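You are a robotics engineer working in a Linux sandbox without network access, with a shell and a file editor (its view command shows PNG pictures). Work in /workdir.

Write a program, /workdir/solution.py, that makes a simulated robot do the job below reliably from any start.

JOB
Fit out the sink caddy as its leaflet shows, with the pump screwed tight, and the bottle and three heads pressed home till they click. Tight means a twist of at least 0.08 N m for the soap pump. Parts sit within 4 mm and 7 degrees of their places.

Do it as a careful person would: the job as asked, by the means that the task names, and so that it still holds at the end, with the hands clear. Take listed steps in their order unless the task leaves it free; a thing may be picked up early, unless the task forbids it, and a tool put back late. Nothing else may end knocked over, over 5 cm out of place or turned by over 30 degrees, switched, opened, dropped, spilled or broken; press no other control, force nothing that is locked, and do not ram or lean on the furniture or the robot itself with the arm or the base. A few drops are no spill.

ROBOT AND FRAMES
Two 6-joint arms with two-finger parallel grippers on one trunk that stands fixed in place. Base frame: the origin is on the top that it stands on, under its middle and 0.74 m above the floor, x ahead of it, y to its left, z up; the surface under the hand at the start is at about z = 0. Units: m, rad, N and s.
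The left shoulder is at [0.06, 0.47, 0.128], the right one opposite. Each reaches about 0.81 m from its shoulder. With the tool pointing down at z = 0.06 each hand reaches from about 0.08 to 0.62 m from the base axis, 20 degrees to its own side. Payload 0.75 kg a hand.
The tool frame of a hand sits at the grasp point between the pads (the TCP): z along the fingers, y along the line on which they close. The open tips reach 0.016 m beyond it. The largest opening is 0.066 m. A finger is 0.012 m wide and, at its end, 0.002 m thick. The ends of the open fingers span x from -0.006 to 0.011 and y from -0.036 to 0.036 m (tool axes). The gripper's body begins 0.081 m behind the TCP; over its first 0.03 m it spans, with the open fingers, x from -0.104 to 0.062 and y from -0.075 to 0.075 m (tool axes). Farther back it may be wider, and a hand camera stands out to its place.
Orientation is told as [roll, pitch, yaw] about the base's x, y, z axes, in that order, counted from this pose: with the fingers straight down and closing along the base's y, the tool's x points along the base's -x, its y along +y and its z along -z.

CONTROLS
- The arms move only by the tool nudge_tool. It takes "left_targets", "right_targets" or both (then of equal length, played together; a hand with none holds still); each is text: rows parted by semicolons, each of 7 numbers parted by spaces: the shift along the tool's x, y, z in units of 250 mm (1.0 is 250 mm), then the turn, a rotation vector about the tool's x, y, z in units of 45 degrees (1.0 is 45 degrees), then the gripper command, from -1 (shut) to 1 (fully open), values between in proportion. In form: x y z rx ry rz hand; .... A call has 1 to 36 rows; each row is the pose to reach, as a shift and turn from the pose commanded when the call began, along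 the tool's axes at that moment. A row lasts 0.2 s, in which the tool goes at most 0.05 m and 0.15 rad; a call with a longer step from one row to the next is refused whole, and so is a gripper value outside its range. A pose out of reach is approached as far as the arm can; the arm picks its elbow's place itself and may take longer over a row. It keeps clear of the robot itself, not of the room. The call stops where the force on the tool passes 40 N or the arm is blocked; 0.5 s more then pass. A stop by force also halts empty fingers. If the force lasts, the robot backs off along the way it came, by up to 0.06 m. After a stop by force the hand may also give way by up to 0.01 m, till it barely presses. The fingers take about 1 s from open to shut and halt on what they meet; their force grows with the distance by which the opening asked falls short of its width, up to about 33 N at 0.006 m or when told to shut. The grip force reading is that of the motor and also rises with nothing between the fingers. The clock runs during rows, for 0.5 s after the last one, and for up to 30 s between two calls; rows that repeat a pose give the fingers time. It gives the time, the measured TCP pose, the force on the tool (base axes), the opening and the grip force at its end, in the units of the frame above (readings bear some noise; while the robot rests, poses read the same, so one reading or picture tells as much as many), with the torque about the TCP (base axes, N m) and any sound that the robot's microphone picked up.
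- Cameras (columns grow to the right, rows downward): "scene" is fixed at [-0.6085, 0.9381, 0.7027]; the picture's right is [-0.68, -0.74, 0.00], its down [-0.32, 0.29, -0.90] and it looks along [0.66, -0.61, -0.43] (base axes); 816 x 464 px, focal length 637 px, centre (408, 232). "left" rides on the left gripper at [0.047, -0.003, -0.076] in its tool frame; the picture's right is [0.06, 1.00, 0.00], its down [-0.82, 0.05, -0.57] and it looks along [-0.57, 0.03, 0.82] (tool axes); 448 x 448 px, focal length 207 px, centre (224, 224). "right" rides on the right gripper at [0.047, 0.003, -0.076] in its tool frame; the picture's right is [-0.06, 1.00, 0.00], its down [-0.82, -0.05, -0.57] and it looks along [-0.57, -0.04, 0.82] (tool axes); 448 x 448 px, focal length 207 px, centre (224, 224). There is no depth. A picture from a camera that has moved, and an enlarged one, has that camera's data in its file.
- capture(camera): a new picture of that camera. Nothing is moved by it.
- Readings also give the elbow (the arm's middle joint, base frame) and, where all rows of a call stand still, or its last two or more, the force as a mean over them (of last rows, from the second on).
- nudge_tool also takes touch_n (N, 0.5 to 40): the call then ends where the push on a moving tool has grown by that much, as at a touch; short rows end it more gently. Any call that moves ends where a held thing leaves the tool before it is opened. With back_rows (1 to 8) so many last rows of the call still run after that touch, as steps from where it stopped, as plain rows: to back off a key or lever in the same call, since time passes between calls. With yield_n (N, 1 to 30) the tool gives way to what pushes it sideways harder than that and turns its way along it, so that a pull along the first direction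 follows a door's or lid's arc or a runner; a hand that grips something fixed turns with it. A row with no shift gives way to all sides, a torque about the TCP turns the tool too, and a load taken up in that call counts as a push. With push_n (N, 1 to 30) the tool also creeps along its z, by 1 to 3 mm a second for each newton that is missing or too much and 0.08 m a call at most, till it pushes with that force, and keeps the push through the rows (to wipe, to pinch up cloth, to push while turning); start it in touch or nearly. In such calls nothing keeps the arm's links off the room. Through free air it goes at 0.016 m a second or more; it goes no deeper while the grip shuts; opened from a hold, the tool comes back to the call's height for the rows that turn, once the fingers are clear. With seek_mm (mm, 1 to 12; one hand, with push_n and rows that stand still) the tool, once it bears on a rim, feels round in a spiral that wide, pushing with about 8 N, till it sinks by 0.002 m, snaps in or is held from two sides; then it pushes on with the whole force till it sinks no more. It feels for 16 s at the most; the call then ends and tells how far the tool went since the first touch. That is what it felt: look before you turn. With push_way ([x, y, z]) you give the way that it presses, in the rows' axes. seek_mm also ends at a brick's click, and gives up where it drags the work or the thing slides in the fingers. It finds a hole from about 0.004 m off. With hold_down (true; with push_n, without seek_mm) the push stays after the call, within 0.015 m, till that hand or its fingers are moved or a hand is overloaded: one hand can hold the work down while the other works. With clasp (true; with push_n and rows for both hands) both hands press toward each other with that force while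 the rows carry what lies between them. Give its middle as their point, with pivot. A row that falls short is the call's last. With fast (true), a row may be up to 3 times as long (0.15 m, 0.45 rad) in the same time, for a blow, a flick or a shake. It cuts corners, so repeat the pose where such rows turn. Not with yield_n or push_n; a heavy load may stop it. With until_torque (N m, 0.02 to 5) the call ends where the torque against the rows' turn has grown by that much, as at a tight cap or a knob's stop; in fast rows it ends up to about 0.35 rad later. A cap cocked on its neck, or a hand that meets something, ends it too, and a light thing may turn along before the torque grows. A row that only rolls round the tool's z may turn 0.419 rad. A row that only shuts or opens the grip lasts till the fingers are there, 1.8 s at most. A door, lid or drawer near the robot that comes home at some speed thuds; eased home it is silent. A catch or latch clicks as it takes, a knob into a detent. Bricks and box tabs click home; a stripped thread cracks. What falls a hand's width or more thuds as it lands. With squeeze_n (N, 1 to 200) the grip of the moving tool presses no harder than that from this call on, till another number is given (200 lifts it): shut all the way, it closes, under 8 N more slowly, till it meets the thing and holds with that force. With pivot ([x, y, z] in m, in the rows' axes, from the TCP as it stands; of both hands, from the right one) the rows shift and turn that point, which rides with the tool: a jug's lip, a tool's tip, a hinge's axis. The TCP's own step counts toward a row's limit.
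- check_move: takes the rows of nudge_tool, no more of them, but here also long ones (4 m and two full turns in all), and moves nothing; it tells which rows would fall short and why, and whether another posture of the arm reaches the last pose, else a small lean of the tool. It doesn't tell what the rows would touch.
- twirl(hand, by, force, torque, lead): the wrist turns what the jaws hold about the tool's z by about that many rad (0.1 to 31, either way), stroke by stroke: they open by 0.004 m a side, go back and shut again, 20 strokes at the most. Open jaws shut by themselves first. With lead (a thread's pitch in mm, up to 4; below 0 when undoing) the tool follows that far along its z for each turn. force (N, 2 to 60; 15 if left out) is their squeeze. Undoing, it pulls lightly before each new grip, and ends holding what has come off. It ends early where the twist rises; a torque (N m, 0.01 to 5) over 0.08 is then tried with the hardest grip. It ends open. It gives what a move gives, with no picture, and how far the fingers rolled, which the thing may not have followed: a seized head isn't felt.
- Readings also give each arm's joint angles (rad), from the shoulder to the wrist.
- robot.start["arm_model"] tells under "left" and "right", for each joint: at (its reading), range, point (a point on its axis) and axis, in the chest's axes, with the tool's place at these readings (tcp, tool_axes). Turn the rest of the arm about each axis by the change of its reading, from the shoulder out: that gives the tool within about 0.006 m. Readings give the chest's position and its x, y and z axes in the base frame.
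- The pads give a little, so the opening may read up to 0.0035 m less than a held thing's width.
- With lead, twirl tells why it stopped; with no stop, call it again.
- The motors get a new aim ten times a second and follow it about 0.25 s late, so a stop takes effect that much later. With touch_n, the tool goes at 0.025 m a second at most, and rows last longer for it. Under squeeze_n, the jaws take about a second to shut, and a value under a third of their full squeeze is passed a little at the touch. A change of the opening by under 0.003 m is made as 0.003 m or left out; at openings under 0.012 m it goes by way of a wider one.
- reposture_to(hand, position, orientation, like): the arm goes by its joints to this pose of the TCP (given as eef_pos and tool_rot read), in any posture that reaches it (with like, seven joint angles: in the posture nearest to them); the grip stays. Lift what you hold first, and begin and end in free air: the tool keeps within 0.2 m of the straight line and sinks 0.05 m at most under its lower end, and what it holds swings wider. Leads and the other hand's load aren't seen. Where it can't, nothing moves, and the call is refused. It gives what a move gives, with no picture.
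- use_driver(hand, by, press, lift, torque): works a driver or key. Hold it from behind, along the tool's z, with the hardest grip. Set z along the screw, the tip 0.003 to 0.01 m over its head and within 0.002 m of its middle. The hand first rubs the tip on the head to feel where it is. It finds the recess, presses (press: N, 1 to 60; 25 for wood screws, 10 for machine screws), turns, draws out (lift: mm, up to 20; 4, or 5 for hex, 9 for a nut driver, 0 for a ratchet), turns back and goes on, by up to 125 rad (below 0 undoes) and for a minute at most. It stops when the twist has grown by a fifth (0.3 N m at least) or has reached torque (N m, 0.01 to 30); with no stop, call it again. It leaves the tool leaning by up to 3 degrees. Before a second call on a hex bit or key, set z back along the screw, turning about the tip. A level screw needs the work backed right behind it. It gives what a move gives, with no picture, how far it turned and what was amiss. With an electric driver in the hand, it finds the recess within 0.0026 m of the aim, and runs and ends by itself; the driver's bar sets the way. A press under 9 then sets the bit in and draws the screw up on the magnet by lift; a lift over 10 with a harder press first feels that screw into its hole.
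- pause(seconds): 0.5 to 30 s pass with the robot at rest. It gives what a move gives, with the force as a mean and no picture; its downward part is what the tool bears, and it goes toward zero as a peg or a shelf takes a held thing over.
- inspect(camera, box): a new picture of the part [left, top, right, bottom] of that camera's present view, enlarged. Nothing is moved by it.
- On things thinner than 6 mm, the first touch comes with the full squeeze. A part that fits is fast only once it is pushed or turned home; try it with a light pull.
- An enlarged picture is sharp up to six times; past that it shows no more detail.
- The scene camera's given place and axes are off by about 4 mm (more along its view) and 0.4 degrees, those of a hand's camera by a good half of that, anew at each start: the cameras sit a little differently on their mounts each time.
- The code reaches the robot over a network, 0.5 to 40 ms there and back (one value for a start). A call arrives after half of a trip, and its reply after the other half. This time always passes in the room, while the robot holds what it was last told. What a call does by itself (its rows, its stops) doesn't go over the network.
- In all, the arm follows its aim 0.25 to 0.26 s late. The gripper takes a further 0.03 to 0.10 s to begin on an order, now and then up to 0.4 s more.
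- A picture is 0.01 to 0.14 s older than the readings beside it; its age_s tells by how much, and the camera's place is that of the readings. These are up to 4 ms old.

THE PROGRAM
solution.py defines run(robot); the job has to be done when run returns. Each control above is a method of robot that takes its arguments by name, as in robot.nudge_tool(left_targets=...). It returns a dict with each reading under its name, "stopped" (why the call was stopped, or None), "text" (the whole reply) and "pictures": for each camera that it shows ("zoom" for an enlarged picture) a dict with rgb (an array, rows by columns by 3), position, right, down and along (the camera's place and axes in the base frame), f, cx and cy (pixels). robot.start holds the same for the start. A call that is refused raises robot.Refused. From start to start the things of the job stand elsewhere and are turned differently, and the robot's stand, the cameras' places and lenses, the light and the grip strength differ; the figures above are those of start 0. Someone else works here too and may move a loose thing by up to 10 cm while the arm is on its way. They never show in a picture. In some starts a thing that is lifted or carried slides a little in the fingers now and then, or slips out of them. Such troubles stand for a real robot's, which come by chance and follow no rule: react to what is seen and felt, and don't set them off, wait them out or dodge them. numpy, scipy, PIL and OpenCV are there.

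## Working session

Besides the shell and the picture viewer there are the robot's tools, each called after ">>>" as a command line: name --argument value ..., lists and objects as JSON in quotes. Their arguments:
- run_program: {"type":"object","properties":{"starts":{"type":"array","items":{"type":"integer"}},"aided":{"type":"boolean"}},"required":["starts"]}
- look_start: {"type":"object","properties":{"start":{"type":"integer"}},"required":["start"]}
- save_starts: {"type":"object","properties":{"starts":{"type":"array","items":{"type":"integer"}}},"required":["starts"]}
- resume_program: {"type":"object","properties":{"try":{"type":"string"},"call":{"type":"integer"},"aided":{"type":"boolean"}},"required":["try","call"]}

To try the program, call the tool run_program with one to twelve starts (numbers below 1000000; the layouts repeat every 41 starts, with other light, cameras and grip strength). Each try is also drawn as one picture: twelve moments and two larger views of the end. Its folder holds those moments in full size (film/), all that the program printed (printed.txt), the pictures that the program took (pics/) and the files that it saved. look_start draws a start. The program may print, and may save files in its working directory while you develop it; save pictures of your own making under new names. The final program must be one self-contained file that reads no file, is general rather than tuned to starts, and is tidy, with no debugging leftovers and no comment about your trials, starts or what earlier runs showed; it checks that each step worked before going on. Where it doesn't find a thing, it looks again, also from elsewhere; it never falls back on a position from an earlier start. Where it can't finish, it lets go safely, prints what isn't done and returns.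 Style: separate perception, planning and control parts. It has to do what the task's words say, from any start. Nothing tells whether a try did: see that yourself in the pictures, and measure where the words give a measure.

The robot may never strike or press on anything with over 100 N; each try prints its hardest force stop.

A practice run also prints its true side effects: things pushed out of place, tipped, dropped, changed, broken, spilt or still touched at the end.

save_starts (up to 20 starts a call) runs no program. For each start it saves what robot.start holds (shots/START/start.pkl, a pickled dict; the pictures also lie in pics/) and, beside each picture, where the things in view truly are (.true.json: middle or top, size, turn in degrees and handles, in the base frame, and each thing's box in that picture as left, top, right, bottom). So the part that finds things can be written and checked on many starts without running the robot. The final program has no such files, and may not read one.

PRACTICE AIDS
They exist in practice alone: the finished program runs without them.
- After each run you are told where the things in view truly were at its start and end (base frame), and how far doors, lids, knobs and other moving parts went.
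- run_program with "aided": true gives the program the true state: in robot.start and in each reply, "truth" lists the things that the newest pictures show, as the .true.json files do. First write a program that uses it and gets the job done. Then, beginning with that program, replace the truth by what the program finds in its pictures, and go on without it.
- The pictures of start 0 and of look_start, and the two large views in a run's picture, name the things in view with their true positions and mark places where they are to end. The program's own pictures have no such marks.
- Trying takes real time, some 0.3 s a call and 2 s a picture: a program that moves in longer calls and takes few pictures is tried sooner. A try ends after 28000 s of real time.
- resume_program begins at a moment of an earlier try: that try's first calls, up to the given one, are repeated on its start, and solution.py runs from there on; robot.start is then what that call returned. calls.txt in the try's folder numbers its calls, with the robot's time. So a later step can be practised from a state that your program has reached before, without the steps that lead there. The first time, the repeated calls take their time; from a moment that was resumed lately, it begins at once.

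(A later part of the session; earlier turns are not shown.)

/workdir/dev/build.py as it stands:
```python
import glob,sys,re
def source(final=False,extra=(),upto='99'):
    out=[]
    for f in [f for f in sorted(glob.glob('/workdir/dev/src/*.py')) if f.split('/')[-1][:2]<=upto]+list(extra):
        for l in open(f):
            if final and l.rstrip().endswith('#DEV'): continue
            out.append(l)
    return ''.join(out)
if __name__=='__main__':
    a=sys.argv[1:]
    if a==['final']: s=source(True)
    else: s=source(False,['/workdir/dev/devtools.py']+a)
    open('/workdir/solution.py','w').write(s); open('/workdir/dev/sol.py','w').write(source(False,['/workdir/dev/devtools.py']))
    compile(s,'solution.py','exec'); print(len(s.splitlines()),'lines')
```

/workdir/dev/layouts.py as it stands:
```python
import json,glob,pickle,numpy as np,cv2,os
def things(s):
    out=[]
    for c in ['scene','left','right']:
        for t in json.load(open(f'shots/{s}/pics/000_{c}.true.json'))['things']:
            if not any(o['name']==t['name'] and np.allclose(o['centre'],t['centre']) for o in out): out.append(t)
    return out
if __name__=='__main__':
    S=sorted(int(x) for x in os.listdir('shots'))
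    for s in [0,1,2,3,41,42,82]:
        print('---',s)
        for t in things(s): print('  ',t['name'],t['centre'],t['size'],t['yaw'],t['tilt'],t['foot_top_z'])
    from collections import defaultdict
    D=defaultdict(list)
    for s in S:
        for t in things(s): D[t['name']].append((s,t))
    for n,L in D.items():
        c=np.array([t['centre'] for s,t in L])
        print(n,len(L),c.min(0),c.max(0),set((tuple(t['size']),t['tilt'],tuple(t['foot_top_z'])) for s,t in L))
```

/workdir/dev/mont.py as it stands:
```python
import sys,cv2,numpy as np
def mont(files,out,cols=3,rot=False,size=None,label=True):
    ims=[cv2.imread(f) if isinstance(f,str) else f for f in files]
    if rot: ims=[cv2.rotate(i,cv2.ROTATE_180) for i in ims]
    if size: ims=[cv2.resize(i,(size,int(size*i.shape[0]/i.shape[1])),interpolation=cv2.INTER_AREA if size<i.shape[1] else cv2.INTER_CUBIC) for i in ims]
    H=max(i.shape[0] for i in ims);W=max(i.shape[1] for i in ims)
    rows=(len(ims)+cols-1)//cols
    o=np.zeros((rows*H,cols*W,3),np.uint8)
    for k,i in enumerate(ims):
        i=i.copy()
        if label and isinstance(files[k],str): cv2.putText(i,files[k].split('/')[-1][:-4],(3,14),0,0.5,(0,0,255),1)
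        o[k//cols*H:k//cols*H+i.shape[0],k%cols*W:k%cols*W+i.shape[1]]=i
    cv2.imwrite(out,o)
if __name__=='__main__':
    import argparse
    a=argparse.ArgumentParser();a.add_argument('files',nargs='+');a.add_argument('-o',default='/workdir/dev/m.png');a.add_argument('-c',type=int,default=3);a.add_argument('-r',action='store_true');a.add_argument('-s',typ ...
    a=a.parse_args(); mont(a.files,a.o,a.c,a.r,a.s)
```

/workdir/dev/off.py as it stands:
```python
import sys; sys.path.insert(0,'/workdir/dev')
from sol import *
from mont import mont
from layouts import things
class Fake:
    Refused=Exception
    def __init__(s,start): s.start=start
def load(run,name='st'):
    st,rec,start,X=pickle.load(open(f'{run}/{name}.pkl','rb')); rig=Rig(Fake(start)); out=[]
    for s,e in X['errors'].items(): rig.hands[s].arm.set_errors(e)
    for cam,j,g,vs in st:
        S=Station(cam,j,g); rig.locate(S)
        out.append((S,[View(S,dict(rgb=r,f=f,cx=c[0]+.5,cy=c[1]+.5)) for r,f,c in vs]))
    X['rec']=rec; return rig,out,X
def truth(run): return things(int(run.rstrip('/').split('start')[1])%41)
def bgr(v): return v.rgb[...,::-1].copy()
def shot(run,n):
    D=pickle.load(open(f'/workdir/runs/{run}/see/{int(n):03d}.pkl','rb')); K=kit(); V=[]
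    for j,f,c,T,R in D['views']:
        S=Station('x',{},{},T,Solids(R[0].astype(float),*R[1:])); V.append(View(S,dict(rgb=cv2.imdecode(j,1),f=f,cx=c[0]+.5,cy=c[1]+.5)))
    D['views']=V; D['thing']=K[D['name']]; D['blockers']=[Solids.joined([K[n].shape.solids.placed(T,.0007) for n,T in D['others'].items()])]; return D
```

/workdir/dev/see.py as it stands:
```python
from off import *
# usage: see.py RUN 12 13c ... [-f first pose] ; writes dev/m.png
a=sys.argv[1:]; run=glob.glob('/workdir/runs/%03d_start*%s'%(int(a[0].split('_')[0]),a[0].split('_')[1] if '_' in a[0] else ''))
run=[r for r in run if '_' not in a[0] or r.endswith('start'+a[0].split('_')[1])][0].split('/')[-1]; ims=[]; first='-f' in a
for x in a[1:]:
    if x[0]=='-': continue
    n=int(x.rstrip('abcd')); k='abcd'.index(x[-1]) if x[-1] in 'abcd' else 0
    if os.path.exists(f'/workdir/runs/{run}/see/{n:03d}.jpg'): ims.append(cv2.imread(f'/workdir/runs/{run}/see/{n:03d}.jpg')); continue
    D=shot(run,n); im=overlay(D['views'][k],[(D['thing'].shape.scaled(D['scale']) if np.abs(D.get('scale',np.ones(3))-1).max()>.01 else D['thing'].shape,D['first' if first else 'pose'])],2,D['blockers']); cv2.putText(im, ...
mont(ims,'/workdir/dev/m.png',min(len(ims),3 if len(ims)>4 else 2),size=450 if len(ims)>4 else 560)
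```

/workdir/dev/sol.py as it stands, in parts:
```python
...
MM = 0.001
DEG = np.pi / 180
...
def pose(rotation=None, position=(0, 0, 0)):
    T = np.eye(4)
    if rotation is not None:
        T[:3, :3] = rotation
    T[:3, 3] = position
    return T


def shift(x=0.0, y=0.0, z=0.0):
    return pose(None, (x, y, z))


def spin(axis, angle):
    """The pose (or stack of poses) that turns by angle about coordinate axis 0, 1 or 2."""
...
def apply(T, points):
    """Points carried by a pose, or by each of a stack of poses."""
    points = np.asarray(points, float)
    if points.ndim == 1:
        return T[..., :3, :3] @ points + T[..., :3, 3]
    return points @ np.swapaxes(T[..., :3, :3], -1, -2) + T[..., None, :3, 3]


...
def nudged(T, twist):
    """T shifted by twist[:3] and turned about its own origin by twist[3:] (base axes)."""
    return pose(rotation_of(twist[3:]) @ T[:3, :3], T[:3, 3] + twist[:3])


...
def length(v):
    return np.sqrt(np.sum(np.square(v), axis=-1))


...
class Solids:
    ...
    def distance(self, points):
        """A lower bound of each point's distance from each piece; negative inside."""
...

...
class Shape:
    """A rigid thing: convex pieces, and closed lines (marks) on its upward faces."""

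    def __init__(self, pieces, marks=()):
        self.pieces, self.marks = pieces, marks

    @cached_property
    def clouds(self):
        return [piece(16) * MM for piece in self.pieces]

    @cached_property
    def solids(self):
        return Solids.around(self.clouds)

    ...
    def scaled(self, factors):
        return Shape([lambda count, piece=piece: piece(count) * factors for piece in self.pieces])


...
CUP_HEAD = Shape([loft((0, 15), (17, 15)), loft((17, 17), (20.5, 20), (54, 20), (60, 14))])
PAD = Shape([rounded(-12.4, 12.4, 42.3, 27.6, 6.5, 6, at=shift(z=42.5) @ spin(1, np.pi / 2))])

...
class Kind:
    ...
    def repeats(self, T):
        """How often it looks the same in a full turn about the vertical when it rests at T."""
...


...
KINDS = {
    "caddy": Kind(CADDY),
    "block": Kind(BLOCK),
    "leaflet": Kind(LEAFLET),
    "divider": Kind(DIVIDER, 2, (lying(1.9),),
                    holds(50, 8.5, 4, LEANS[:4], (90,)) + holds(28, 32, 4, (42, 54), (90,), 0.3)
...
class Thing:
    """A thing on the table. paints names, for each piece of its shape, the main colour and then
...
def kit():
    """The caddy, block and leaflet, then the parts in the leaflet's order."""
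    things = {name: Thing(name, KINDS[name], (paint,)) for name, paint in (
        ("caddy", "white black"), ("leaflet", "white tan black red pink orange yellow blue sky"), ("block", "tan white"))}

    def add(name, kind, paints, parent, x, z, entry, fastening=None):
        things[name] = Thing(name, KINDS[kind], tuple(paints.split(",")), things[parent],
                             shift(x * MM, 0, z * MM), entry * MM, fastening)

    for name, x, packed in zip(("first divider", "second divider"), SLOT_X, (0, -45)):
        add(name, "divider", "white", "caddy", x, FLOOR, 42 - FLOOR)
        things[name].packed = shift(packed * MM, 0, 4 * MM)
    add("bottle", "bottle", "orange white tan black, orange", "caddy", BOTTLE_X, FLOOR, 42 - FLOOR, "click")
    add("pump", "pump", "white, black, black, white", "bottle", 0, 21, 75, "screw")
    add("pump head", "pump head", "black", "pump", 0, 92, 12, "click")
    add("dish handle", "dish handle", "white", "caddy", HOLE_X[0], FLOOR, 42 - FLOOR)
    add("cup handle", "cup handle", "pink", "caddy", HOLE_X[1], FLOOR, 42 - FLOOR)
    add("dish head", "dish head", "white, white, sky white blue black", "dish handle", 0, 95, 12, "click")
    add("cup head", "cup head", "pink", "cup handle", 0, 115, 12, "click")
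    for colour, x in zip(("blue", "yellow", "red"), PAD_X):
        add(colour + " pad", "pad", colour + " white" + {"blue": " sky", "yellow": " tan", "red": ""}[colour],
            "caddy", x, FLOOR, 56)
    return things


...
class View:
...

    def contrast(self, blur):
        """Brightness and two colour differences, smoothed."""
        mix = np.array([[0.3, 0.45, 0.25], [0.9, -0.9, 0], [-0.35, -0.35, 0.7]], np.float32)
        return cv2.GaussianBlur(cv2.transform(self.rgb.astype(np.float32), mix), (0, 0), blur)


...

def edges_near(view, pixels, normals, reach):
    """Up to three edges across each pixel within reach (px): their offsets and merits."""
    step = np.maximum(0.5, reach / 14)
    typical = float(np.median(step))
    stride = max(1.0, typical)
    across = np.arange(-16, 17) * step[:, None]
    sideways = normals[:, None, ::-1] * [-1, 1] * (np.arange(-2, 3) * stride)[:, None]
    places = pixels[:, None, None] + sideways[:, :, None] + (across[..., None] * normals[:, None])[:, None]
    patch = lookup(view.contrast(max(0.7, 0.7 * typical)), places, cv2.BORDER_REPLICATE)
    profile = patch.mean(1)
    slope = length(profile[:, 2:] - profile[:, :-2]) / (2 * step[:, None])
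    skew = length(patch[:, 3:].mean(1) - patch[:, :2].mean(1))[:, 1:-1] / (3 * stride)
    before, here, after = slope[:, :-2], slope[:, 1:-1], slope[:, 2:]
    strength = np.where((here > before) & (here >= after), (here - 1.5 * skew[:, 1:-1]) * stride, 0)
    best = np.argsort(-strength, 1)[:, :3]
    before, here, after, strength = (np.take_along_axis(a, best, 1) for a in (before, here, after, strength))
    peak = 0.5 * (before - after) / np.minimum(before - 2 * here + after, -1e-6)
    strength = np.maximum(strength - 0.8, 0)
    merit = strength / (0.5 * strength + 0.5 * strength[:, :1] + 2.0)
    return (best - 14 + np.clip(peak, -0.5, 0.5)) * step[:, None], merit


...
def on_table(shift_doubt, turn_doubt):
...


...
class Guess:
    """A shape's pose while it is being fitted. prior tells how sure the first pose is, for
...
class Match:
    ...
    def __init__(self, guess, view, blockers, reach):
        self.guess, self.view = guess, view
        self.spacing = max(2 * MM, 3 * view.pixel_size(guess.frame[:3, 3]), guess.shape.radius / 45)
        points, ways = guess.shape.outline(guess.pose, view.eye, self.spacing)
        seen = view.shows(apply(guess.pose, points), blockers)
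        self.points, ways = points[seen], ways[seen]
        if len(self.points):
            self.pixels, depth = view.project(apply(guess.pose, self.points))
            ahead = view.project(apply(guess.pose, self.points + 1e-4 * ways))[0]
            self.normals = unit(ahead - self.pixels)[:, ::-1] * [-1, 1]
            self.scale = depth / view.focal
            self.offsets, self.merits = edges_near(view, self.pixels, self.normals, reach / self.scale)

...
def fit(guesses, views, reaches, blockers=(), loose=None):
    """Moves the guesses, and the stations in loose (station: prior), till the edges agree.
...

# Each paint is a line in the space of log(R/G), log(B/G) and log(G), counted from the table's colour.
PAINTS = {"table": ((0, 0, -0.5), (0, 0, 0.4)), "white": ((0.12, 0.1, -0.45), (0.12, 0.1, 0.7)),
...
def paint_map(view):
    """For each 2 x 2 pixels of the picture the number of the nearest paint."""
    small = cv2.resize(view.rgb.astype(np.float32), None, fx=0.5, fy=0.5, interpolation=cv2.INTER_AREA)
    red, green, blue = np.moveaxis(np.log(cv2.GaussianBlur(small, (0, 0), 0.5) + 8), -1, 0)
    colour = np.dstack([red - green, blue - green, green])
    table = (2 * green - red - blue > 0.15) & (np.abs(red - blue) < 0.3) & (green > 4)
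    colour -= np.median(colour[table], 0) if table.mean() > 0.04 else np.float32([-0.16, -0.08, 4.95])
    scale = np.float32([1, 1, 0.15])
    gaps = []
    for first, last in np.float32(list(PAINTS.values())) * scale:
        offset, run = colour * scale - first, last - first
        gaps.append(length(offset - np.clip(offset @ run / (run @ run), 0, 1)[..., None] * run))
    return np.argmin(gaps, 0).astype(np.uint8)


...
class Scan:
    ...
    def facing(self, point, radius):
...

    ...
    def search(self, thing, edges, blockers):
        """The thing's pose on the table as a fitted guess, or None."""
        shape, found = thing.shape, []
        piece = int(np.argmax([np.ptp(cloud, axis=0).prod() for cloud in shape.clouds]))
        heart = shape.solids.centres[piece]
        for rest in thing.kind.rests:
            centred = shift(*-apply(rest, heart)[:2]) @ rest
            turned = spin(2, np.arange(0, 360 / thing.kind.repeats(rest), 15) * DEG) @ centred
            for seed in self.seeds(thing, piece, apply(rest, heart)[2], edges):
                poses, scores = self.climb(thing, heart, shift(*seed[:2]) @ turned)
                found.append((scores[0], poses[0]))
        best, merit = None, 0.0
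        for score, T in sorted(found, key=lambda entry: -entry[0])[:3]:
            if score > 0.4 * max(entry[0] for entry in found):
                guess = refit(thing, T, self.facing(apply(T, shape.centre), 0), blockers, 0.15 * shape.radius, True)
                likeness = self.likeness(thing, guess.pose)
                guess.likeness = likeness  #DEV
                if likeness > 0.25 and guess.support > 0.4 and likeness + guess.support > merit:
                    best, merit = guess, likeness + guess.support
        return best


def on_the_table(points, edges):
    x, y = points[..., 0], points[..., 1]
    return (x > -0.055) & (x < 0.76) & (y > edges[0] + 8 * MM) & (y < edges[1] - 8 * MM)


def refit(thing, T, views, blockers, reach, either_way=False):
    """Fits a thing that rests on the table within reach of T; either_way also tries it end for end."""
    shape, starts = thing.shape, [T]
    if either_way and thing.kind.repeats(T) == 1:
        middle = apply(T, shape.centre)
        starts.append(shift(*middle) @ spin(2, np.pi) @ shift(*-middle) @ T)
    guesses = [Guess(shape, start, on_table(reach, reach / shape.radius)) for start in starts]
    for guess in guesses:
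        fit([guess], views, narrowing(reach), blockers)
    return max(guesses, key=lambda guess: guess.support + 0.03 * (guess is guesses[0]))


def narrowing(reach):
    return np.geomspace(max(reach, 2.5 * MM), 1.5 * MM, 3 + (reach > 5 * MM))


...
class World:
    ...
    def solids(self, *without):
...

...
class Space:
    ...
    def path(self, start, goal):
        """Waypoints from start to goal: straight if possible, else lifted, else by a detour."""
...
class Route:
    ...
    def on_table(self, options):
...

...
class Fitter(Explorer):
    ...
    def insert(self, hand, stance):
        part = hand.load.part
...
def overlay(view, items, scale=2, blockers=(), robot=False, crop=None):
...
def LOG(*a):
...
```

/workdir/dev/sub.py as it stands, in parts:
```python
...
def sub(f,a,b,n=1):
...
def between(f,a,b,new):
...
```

View /workdir/dev/m.png

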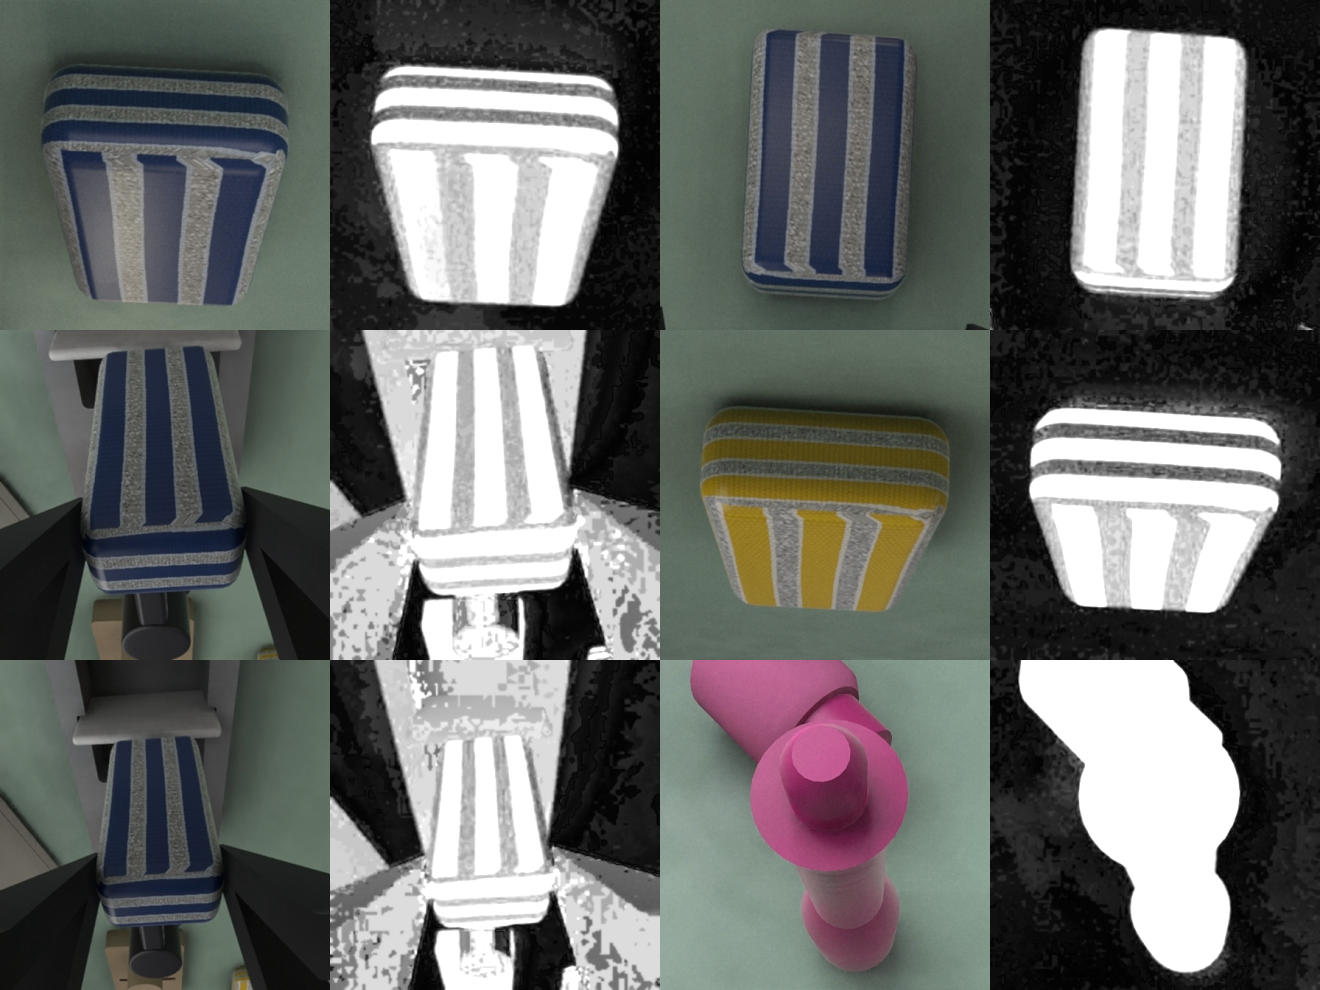

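```bash
cd /workdir && cp -r dev/src dev/src_ctx7 && cat > /tmp/e.py <<'E'
import sys; sys.path.insert(0,'dev'); from sub import *
sub('00_head','''    """A rigid thing: convex pieces, and closed lines (marks) on its upward faces."""

    def __init__(self, pieces, marks=()):
        self.pieces, self.marks = pieces, marks
''','''    """A rigid thing: convex pieces, closed lines (marks) on its upward faces and the width of the
    stripes that are printed on it, if any."""

    def __init__(self, pieces, marks=(), stripes=0.0):
        self.pieces, self.marks, self.stripes = pieces, marks, stripes
''')
sub('00_head','for piece in self.pieces])\n' if False else 'piece(count) * factors for piece in self.pieces])','piece(count) * factors for piece in self.pieces], (), self.stripes)')
sub('10_shapes',"at=shift(z=42.5) @ spin(1, np.pi / 2))])","at=shift(z=42.5) @ spin(1, np.pi / 2))], stripes=8 * MM)")
sub('30_vision','''    def contrast(self, blur):
        """Brightness and two colour differences, smoothed."""
        mix = np.array([[0.3, 0.45, 0.25], [0.9, -0.9, 0], [-0.35, -0.35, 0.7]], np.float32)
        return cv2.GaussianBlur(cv2.transform(self.rgb.astype(np.float32), mix), (0, 0), blur)
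''','''    def contrast(self, blur, stripes):
        """Brightness and two colour differences, smoothed. For a thing with stripes (px wide) these
        count for little beside a fourth channel, which tells where the table is covered."""
        mix = np.array([[0.3, 0.45, 0.25], [0.9, -0.9, 0], [-0.35, -0.35, 0.7]], np.float32)
        image = cv2.transform(self.rgb.astype(np.float32), mix)
        if stripes:
            covered = np.clip(length(tints(self.rgb, blur)[..., :2]) / 0.05 - LOW, 0, 1)
            covered = cv2.morphologyEx(covered, cv2.MORPH_CLOSE, np.ones((2 * int(stripes / 2) + 1,) * 2))
            image = np.dstack([GAIN * image, HIGH * covered])
        return cv2.GaussianBlur(image, (0, 0), blur)


LOW, GAIN, HIGH = 1.6, 0.2, 100


def tints(rgb, blur):
    """log(R/G), log(B/G) and log(G) of each pixel, counted from the table's colour."""
    red, green, blue = np.moveaxis(np.log(cv2.GaussianBlur(rgb.astype(np.float32), (0, 0), blur) + 8), -1, 0)
    colour = np.dstack([red - green, blue - green, green])
    table = (2 * green - red - blue > 0.15) & (np.abs(red - blue) < 0.3) & (green > 4)
    return colour - (np.median(colour[table], 0) if table.mean() > 0.04 else np.float32([-0.16, -0.08, 4.95]))
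''')
sub('30_vision','def edges_near(view, pixels, normals, reach):','def edges_near(view, pixels, normals, reach, stripes):')
sub('30_vision','view.contrast(max(0.7, 0.7 * typical))','view.contrast(max(0.7, 0.7 * typical), stripes)')
sub('30_vision','self.normals, reach / self.scale)','self.normals, reach / self.scale,\n                                                   guess.shape.stripes / np.median(self.scale))')
between('40_detection','    small = cv2.resize(view.rgb','    scale = np.float32([1, 1, 0.15])','    colour = tints(cv2.resize(view.rgb.astype(np.float32), None, fx=0.5, fy=0.5, interpolation=cv2.INTER_AREA), 0.5)\n')
sub('40_detection','# Each paint is a line in the space of log(R/G), log(B/G) and log(G), counted from the table\'s colour.','# Each paint is a line in the space of the tints.')
E
python3 /tmp/e.py; cat dev/sub.py; python3 dev/build.py; sed -n 15,28p dev/src/40_detection.py; cat > dev/t32.py <<'E'
from off import *
import sol,re
rng=np.random.default_rng(0)
items=[]
for run in sorted(glob.glob('/workdir/runs/056_*')):
    run=run.split('/')[-1]
    for l in open(f'/workdir/runs/{run}/log.txt'):
        m=re.match(r'\s+\[(\d+)\] (\w+ pad)( in the hand)? sup',l)
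        if m: items.append((run,int(m[1]),bool(m[3])))
items=items[::3]; Ds=[shot(r,n) for r,n,h in items]
def trial(stripes,tag):
    rng=np.random.default_rng(0); out={}
    for (run,n,h),D in zip(items,Ds):
        shape=PAD.scaled(D['scale']); shape.stripes=stripes; res=[]; sup=[]
        kind='hand' if h else 'site' if len(D['views'])>1 else 'table'
        for k in range(5):
            d=rng.normal(size=6)*np.r_[[2.5*MM]*3,[2*DEG]*3]*(k>0)
            C=np.linalg.inv(D['prior']); s=np.sqrt(np.diag(C)); d=np.linalg.cholesky(C)@rng.normal(size=6)*(k>0); d*=min(1,4*MM/max(length(d[:3]),1e-9),3*DEG/max(length(d[3:]),1e-9))
            T=nudged(D['pose']@shift(*D['pivot']),d)@shift(*-D['pivot'])
            g=Guess(shape,T,D['prior'],D['pivot']); fit([g],D['views'],narrowing(6*MM),D['blockers']); res.append(apply(g.pose,shape.centre)); sup.append(g.support)
        res=np.array(res); out.setdefault(kind,[]).append((length(res-np.median(res,0)).max()*1e3,np.mean(sup),min(sup),length(np.median(res,0)-apply(D['pose'],shape.centre))*1e3,run,n))
    for k,v in out.items():
        a=np.array([x[:4] for x in v]); print(tag,k,len(v),'spread med %.1f 90%% %.1f max %.1f'%(np.median(a[:,0]),np.percentile(a[:,0],90),a[:,0].max()),'support %.2f min %.2f'%(a[:,1].mean(),a[:,2].min()),'vs old med %.1f'%np.median(a[:,3]),[(x[4][9:],x[5],round(x[0],1),round(x[2],2)) for x in v if x[0]>2.5 or x[2]<.6][:8])
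trial(0,'old'); trial(8*MM,'new')
E
cd dev; time python3 t32.py
```

```text
def path(f):
    if not f.endswith('.py'): f += '.py'
    return '/workdir/dev/' + (f if f.startswith('dev') else 'src/' + f)
def sub(f,a,b,n=1):
    p=path(f); s=open(p).read(); assert s.count(a)>=1,(f,a); s=s.replace(a,b) if n==0 else s.replace(a,b,n); open(p,'w').write(s)
def between(f,a,b,new):
    p=path(f); s=open(p).read(); i=s.index(a); j=s.index(b,i) if b else len(s); open(p,'w').write(s[:i]+new+s[j:])
2819 lines

def paint_map(view):
    """For each 2 x 2 pixels of the picture the number of the nearest paint."""
    colour = tints(cv2.resize(view.rgb.astype(np.float32), None, fx=0.5, fy=0.5, interpolation=cv2.INTER_AREA), 0.5)
    scale = np.float32([1, 1, 0.15])
    gaps = []
    for first, last in np.float32(list(PAINTS.values())) * scale:
        offset, run = colour * scale - first, last - first
        gaps.append(length(offset - np.clip(offset @ run / (run @ run), 0, 1)[..., None] * run))
    return np.argmin(gaps, 0).astype(np.uint8)


@lru_cache(None)
def painted_skin(shape, paints):
old table 46 spread med 0.0 90% 0.7 max 2.5 support 0.95 min 0.39 vs old med 0.0 [('5', 152, np.float64(0.7), np.float64(0.39))]
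old hand 34 spread med 1.7 90% 3.0 max 3.6 support 0.94 min 0.79 vs old med 0.2 [('1', 119, np.float64(3.2), np.float64(0.93)), ('22', 4, np.float64(2.8), np.float64(0.87)), ('22', 150, np.float64(2.8), np.float64(0.88)), ('22', 156, np.float64(3.6), np.float64(0.93)), ('4', 164, np.float64(3.1), np.float64(0.89)), ('6', 165, np.float64(3.3), np.float64(0.85)), ('7', 145, np.float64(2.6), np.float64(0.92))]
old site 20 spread med 0.5 90% 3.1 max 5.5 support 0.91 min 0.79 vs old med 0.1 [('3', 143, np.float64(4.0), np.float64(0.83)), ('4', 215, np.float64(3.0), np.float64(0.79)), ('7', 136, np.float64(5.5), np.float64(0.82))]
new table 46 spread med 0.0 90% 0.4 max 3.2 support 0.88 min 0.39 vs old med 0.3 [('4', 195, np.float64(1.3), np.float64(0.57)), ('5', 149, np.float64(0.1), np.float64(0.53)), ('5', 152, np.float64(0.1), np.float64(0.39)), ('7', 122, np.float64(0.3), np.float64(0.59)), ('7', 170, np.float64(3.2), np.float64(0.61))]
new hand 34 spread med 0.8 90% 3.2 max 4.6 support 0.84 min 0.64 vs old med 0.4 [('2', 226, np.float64(4.6), np.float64(0.77)), ('22', 156, np.float64(3.9), np.float64(0.67)), ('4', 164, np.float64(3.2), np.float64(0.73)), ('5', 155, np.float64(3.1), np.float64(0.68)), ('7', 128, np.float64(4.2), np.float64(0.7)), ('7', 145, np.float64(2.9), np.float64(0.84))]
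new site 20 spread med 0.5 90% 5.6 max 6.7 support 0.79 min 0.55 vs old med 0.2 [('22', 147, np.float64(5.4), np.float64(0.57)), ('3', 143, np.float64(6.7), np.float64(0.55)), ('4', 215, np.float64(2.5), np.float64(0.59)), ('6', 173, np.float64(3.9), np.float64(0.61)), ('7', 136, np.float64(6.6), np.float64(0.58))]
real	0m49.734s
user	1m7.137s
sys	0m0.380s
```

```bash
cd /workdir/dev && rm -f m.png; cat > t33.py <<'E'
from off import *
import sol,re
items=[]
for run in sorted(glob.glob('/workdir/runs/056_*')):
    run=run.split('/')[-1]
    for l in open(f'/workdir/runs/{run}/log.txt'):
        m=re.match(r'\s+\[(\d+)\] (\w+ pad)( in the hand)? sup',l)
        if m and not m[3]: items.append((run,int(m[1])))
ims=[]; n_all=0
for run,n in items:
    D=shot(run,n)
    if len(D['views'])>1: continue
    n_all+=1
    g=Guess(PAD,D['first'],D['prior'],D['pivot']); fit([g],D['views'],narrowing(6*MM),D['blockers'])
    d=length(apply(g.pose,PAD.centre)-apply(D['pose'],PAD.centre))*1e3
    if d>1.5 or g.support<0.6:
        print(run,n,round(d,1),round(g.support,2)); v=D['views'][0]
        a=overlay(v,[(PAD,D['pose'])],2,D['blockers']); b=overlay(v,[(PAD,g.pose)],2,D['blockers']); m=(b[...,2]==255)&(b[...,1]==0); a[cv2.dilate(m.astype('u1'),np.ones((2,2)))>0]=(0,255,0)
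        cv2.putText(a,f'{run[9:]}/{n}',(5,40),0,1.4,(255,255,255),2); ims.append(a)
print(n_all); mont(ims[:12],'/workdir/dev/m.png',4,size=420)
E
python3 t33.py
```

```text
056_start1 142 2.0 0.89
056_start1 158 1.6 0.89
056_start2 190 1.7 0.91
056_start2 218 1.7 0.85
056_start2 219 4.8 0.54
056_start22 164 5.1 0.9
056_start3 126 2.5 0.93
056_start4 177 2.6 0.78
056_start4 195 3.4 0.56
056_start5 130 3.0 0.77
056_start5 131 3.3 0.69
056_start5 136 1.8 0.77
056_start5 148 1.8 0.74
056_start5 149 3.3 0.53
056_start5 152 12.0 0.76
056_start7 170 2.3 0.61
143
```

View /workdir/dev/m.png

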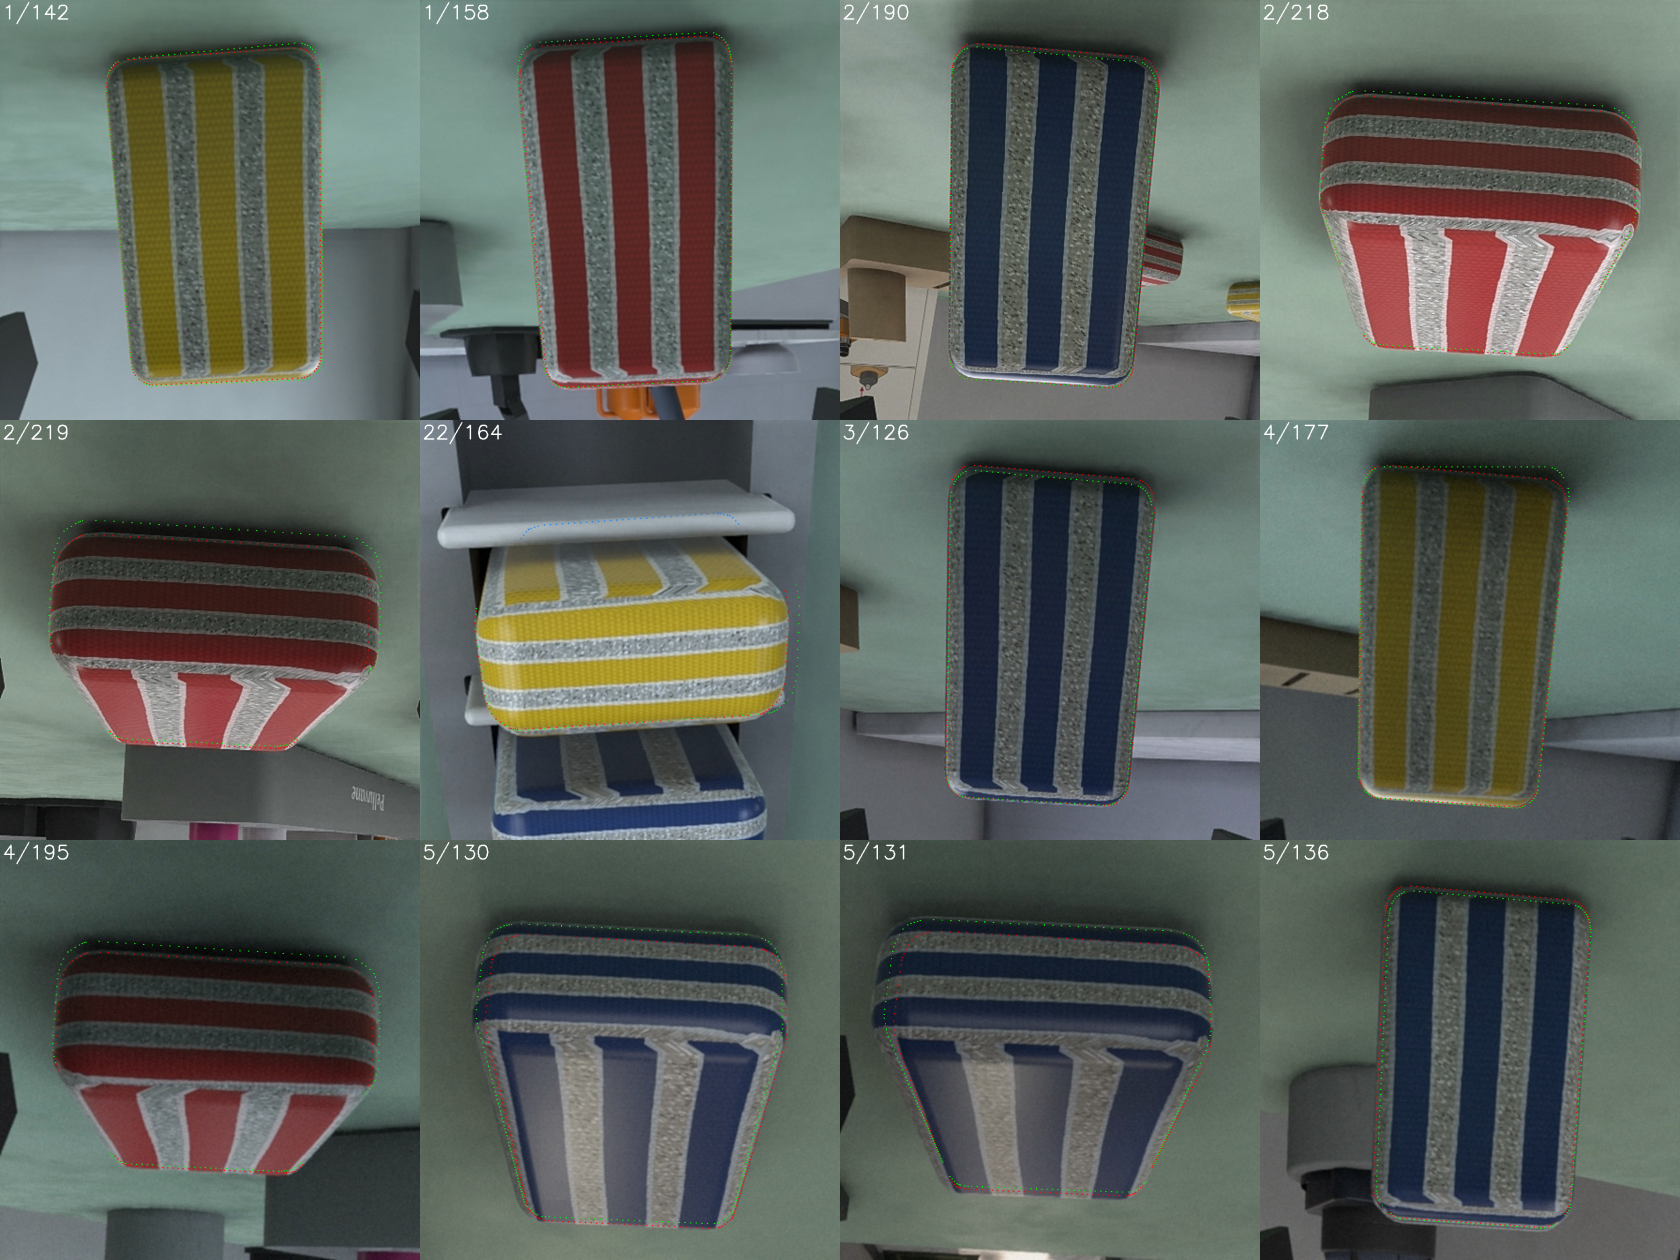

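```bash
cd /workdir && sed -n 499,508p runs/056_start5/log.txt | cut -c1-160; sed -n 568,590p runs/056_start5/log.txt | cut -c1-160; grep calibration runs/056_start*/log.txt | cut -c1-200; rm -f dev/m.png; cp dev/src_ctx7/* dev/src/; python3 dev/build.py; python3 dev/see.py 56_5 148 149 152 153
```

```text
CHECKPOINT blue pad 906 t 1253.2 cpu 87
   route blue pad table 2.0
   pick left lean 36 up 0.0 cost 0.31 [191.01 305.03  20.49]
  [130] blue pad sup 0.87 seen 302 moved [-6.8 -1.6 -0. ] mm [0.  0.  0.7] deg
   call 911 check_move None {'every row is in reach': ''}
  [131] blue pad sup 0.83 seen 264 moved [-0.9  0.  -0. ] mm [-0.   0.  -0.4] deg
   eased in [ 1.29 -0.19  0.75] [ 8.2 -2.7 14.1]
   grasp gap 0.0587
TROUBLE 923 the fingers did not get hold of the blue pad
   confirm caddy 0.9 3.03 0.71
CHECKPOINT yellow pad 1082 t 1484.8 cpu 99
   route yellow pad table 2.14
   pick left lean 48 up 0.0 cost 0.45 [376.   313.08  19.13]
  [148] yellow pad sup 0.76 seen 204 moved [2.  2.8 0. ] mm [ 0.  -0.  -1.4] deg
   call 1088 check_move None {'every row is in reach': ''}
  [149] yellow pad sup 0.69 seen 148 moved [-1.1  0.3  0. ] mm [ 0.  -0.  -0.1] deg
   eased in [-0.65 -0.99 -0.47] [-2.3 -3.1  2.9]
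   grasp gap 0.0371
  [150] yellow pad in the hand sup 0.98 seen 116 moved [0.5 3.  1.6] mm [ 0.6  0.1 -0.1] deg
CHECKPOINT picked 1105 t 1517.5 cpu 103
   route yellow pad table 1.7
   table left lean 42 up 0.0 cost 0.22 [ 103.35 -134.21   75.43]
  [151] yellow pad in the hand sup 0.98 seen 120 moved [-0.8 -1.4 -5.4] mm [-0.3 -0.1  0.3] deg
   set down miss [-1.17 -1.09  2.27] [-0.7 -1.5  4. ]
  [152] yellow pad sup 0.39 seen 150 moved [-3.5 -3.8  0. ] mm [-0.  -0.   0.8] deg
TROUBLE 1117 the yellow pad is not where it was expected
   confirm caddy 0.79 0.52 0.66
   confirm leaflet 0.0 0 0.87
   confirm block 0.76 1.79 0.97
   confirm yellow pad 0.58 0.51 0.37
   confirm red pad 0.84 0.45 0.38
   seek leaflet None
   seek yellow pad [ 101.84 -134.26   42.5 ]
runs/056_start1/log.txt:calibration [13, 13] [1.3 1.3 1.4 1.3 2.1 1.8 2.8 2.  3.5 2.2 0.6 1.7 2.4 1.7 1.4 1.4 1.3 2.5 1.1 3.4 1.9 1.5 2.9 2.5 2.1 1.5]
runs/056_start2/log.txt:calibration [14, 13] [ 2.   2.3  3.6  2.2  2.2  6.4  3.2  1.7  4.5  4.   3.9  3.3 11.   4.5  0.7  2.5  4.6  1.1  0.5  2.5  2.7  1.3  1.4  1.2  2.   2.7  1.9]
runs/056_start22/log.txt:calibration [13, 14] [ 1.7  1.7  1.7  1.   1.7  3.4  2.   1.9  2.5  1.8  0.6 13.3  0.8  2.3  1.4  1.   1.8  1.3  1.3  1.9  1.4  1.2  2.3  1.7  1.7  1.9  1.8]
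runs/056_start3/log.txt:calibration [14, 13] [1.7 1.8 1.2 1.2 2.4 3.2 0.8 3.3 0.9 1.8 2.1 1.  2.4 2.3 1.9 1.2 1.4 1.9 3.4 4.  1.  2.5 3.3 1.8 1.1 1.6 3.3]
runs/056_start4/log.txt:calibration [16, 14] [ 1.6  6.6  1.3  8.2  4.8  4.   1.4  1.6  1.4  2.   0.9  2.8  2.8  3.   2.2  4.   1.2  9.7  4.6 13.9  2.1  1.5  2.4  2.   4.6  1.1  4.   1.7  2.1  2.1]
runs/056_start5/log.txt:calibration [14, 14] [ 2.1  1.3  1.8  2.   1.5  1.3  1.6  1.7  2.9  1.7  2.9  1.4  2.4  1.7  1.9  1.2  1.8  1.4  0.8  3.1  2.2  1.4 10.7  1.7  0.7  1.8  3.7  2.7]
runs/056_start6/log.txt:calibration [15, 13] [2.  7.2 1.3 3.6 1.  1.1 1.6 1.2 3.6 3.2 2.9 1.7 2.8 2.6 2.  0.5 1.1 2.4 2.9 1.2 2.  1.6 5.4 2.1 1.3 2.  9.2 1.3]
runs/056_start7/log.txt:calibration [13, 14] [1.7 2.4 1.6 0.7 1.7 4.3 2.  1.2 3.9 3.6 0.8 1.7 1.8 4.9 1.4 0.9 0.9 0.6 1.  0.9 1.2 1.7 2.5 7.9 1.2 1.4 1. ]
2804 lines
```

View /workdir/dev/m.png

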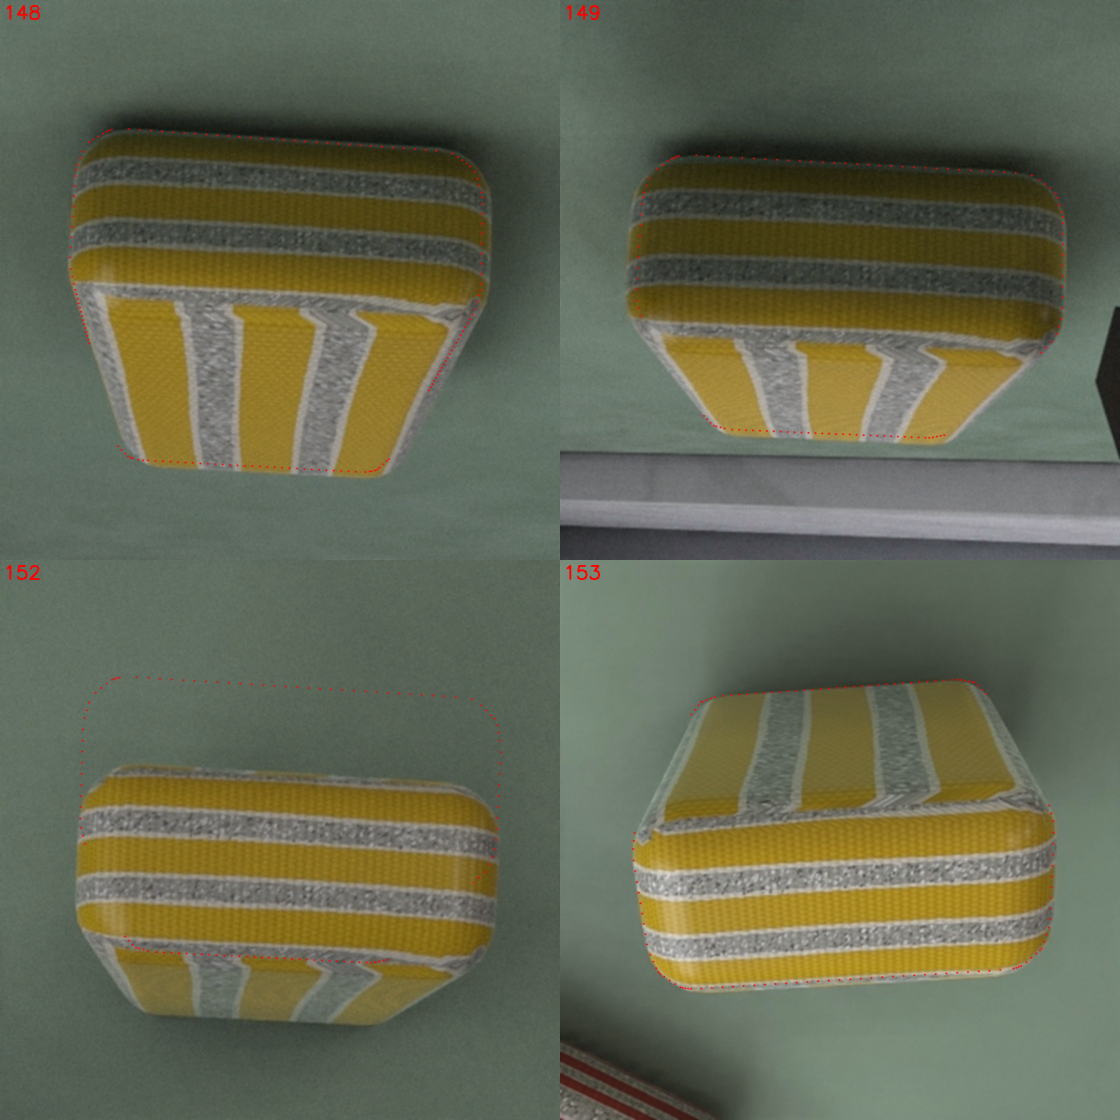

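```bash
cd /workdir && cat > /tmp/e.py <<'E'
import sys; sys.path.insert(0,'dev'); from sub import *
between('40_detection','        best, merit = None, 0.0\n        for score, T in sorted(found','def on_the_table','''        found.sort(key=lambda entry: -entry[0])
        starts = [T for score, T in found[:3] if score > 0.4 * found[0][0]]
        starts += [end_for_end(shape, T) for T in starts if thing.kind.repeats(T) == 1]
        best, merit = None, 0.0
        for T in starts:
            guess = refit(thing, T, self.facing(apply(T, shape.centre), 0), blockers, 0.15 * shape.radius)
            likeness, centre = self.likeness(thing, guess.pose), apply(guess.pose, shape.centre)
            LOG("      candidate", thing.name, centre * 1e3, round(np.degrees(np.arctan2(guess.pose[1, 0], guess.pose[0, 0]))), round(likeness, 2), round(guess.support, 2))  #DEV
            apart = all(solids.distance(centre[None]).min() > 0.5 * MM for solids in blockers)
            if apart and likeness > 0.25 and guess.support > 0.4 and likeness + guess.support > merit:
                best, merit = guess, likeness + guess.support
        return best


''')
between('40_detection','def refit(','def narrowing','''def end_for_end(shape, T):
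    middle = apply(T, shape.centre)
    return shift(*middle) @ spin(2, np.pi) @ shift(*-middle) @ T


def refit(thing, T, views, blockers, reach):
    """Fits a thing that rests on the table within reach of T."""
    guess = Guess(thing.shape, T, on_table(reach, reach / thing.shape.radius))
    fit([guess], views, narrowing(reach), blockers)
    return guess


''')
sub('15_parts','''name: Thing(name, KINDS[name], (paint,)) for name, paint in (''','''name: Thing(name, KINDS[name], tuple(paints.split(","))) for name, paints in (''')
sub('15_parts','("block", "tan white")','("block", "tan white, tan")')
E
python3 /tmp/e.py; grep -n "refit(" dev/src/*; python3 dev/build.py; cd dev; rm -f m.png; python3 t30.py 056_start3 | grep -v "pad\|cup\|dish"; ls ../runs/*/st*.pkl | wc -l
```

```text
dev/src/40_detection.py:148:            guess = refit(thing, T, self.facing(apply(T, shape.centre), 0), blockers, 0.15 * shape.radius)
dev/src/40_detection.py:167:def refit(thing, T, views, blockers, reach):
dev/src/85_skills.py:209:        guess = refit(caddy, caddy.pose, views[1::2], self.blockers(caddy), 9 * MM)
2807 lines
   confirm caddy 0.98 5.71 0.9
      candidate leaflet [604.99 200.12 132.51] -87 0.93 0.92
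      candidate leaflet [605.25 200.07 132.51] 93 0.58 0.62
   seek leaflet [604.99 200.12 132.51]
      candidate block [409.19 394.65  33.99] -78 0.88 0.75
      candidate block [409.17 394.87  33.99] 102 0.84 0.75
   seek block [409.19 394.65  33.99]
   confirm first divider 0.9 0.4 0.0
   seek first divider [409.25 395.16  31.63]
   confirm second divider 0.98 0.45 0.0
   seek second divider [400.09 439.08  31.67]
      candidate bottle [298.29 389.83  26.8 ] -151 0.86 0.96
      candidate bottle [298.29 389.84  26.8 ] -154 0.86 0.96
      candidate bottle [296.76 394.6   48.  ] 12 0.64 0.31
      candidate bottle [299.15 385.8   26.8 ] 147 0.69 0.5
      candidate bottle [299.15 385.79  26.8 ] 148 0.69 0.5
   seek bottle [298.29 389.83  26.8 ]
      candidate pump [424.8   79.09  17.  ] -179 0.71 0.76
      candidate pump [420.29  78.8   17.  ] -172 -0.33 0.27
   seek pump [424.8   79.09  17.  ]
      candidate pump head [ 223.34 -134.52   10.36] 115 0.52 0.85
      candidate pump head [ 223.16 -135.03   10.35] -59 -0.16 0.18
   seek pump head [ 223.34 -134.52   10.36]
caddy [320.73 122.32  21.04] -90.0
leaflet [604.99 200.12 132.51] -87.0
block [409.19 394.65  33.99] -78.0
first divider [409.25 395.16  31.63] -78.0
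second divider [400.09 439.08  31.67] -78.0
bottle [298.29 389.83  26.8 ] -151.0
pump [424.8   79.09  17.  ] -179.0
pump head [ 223.34 -134.52   10.36] 115.0
54
```

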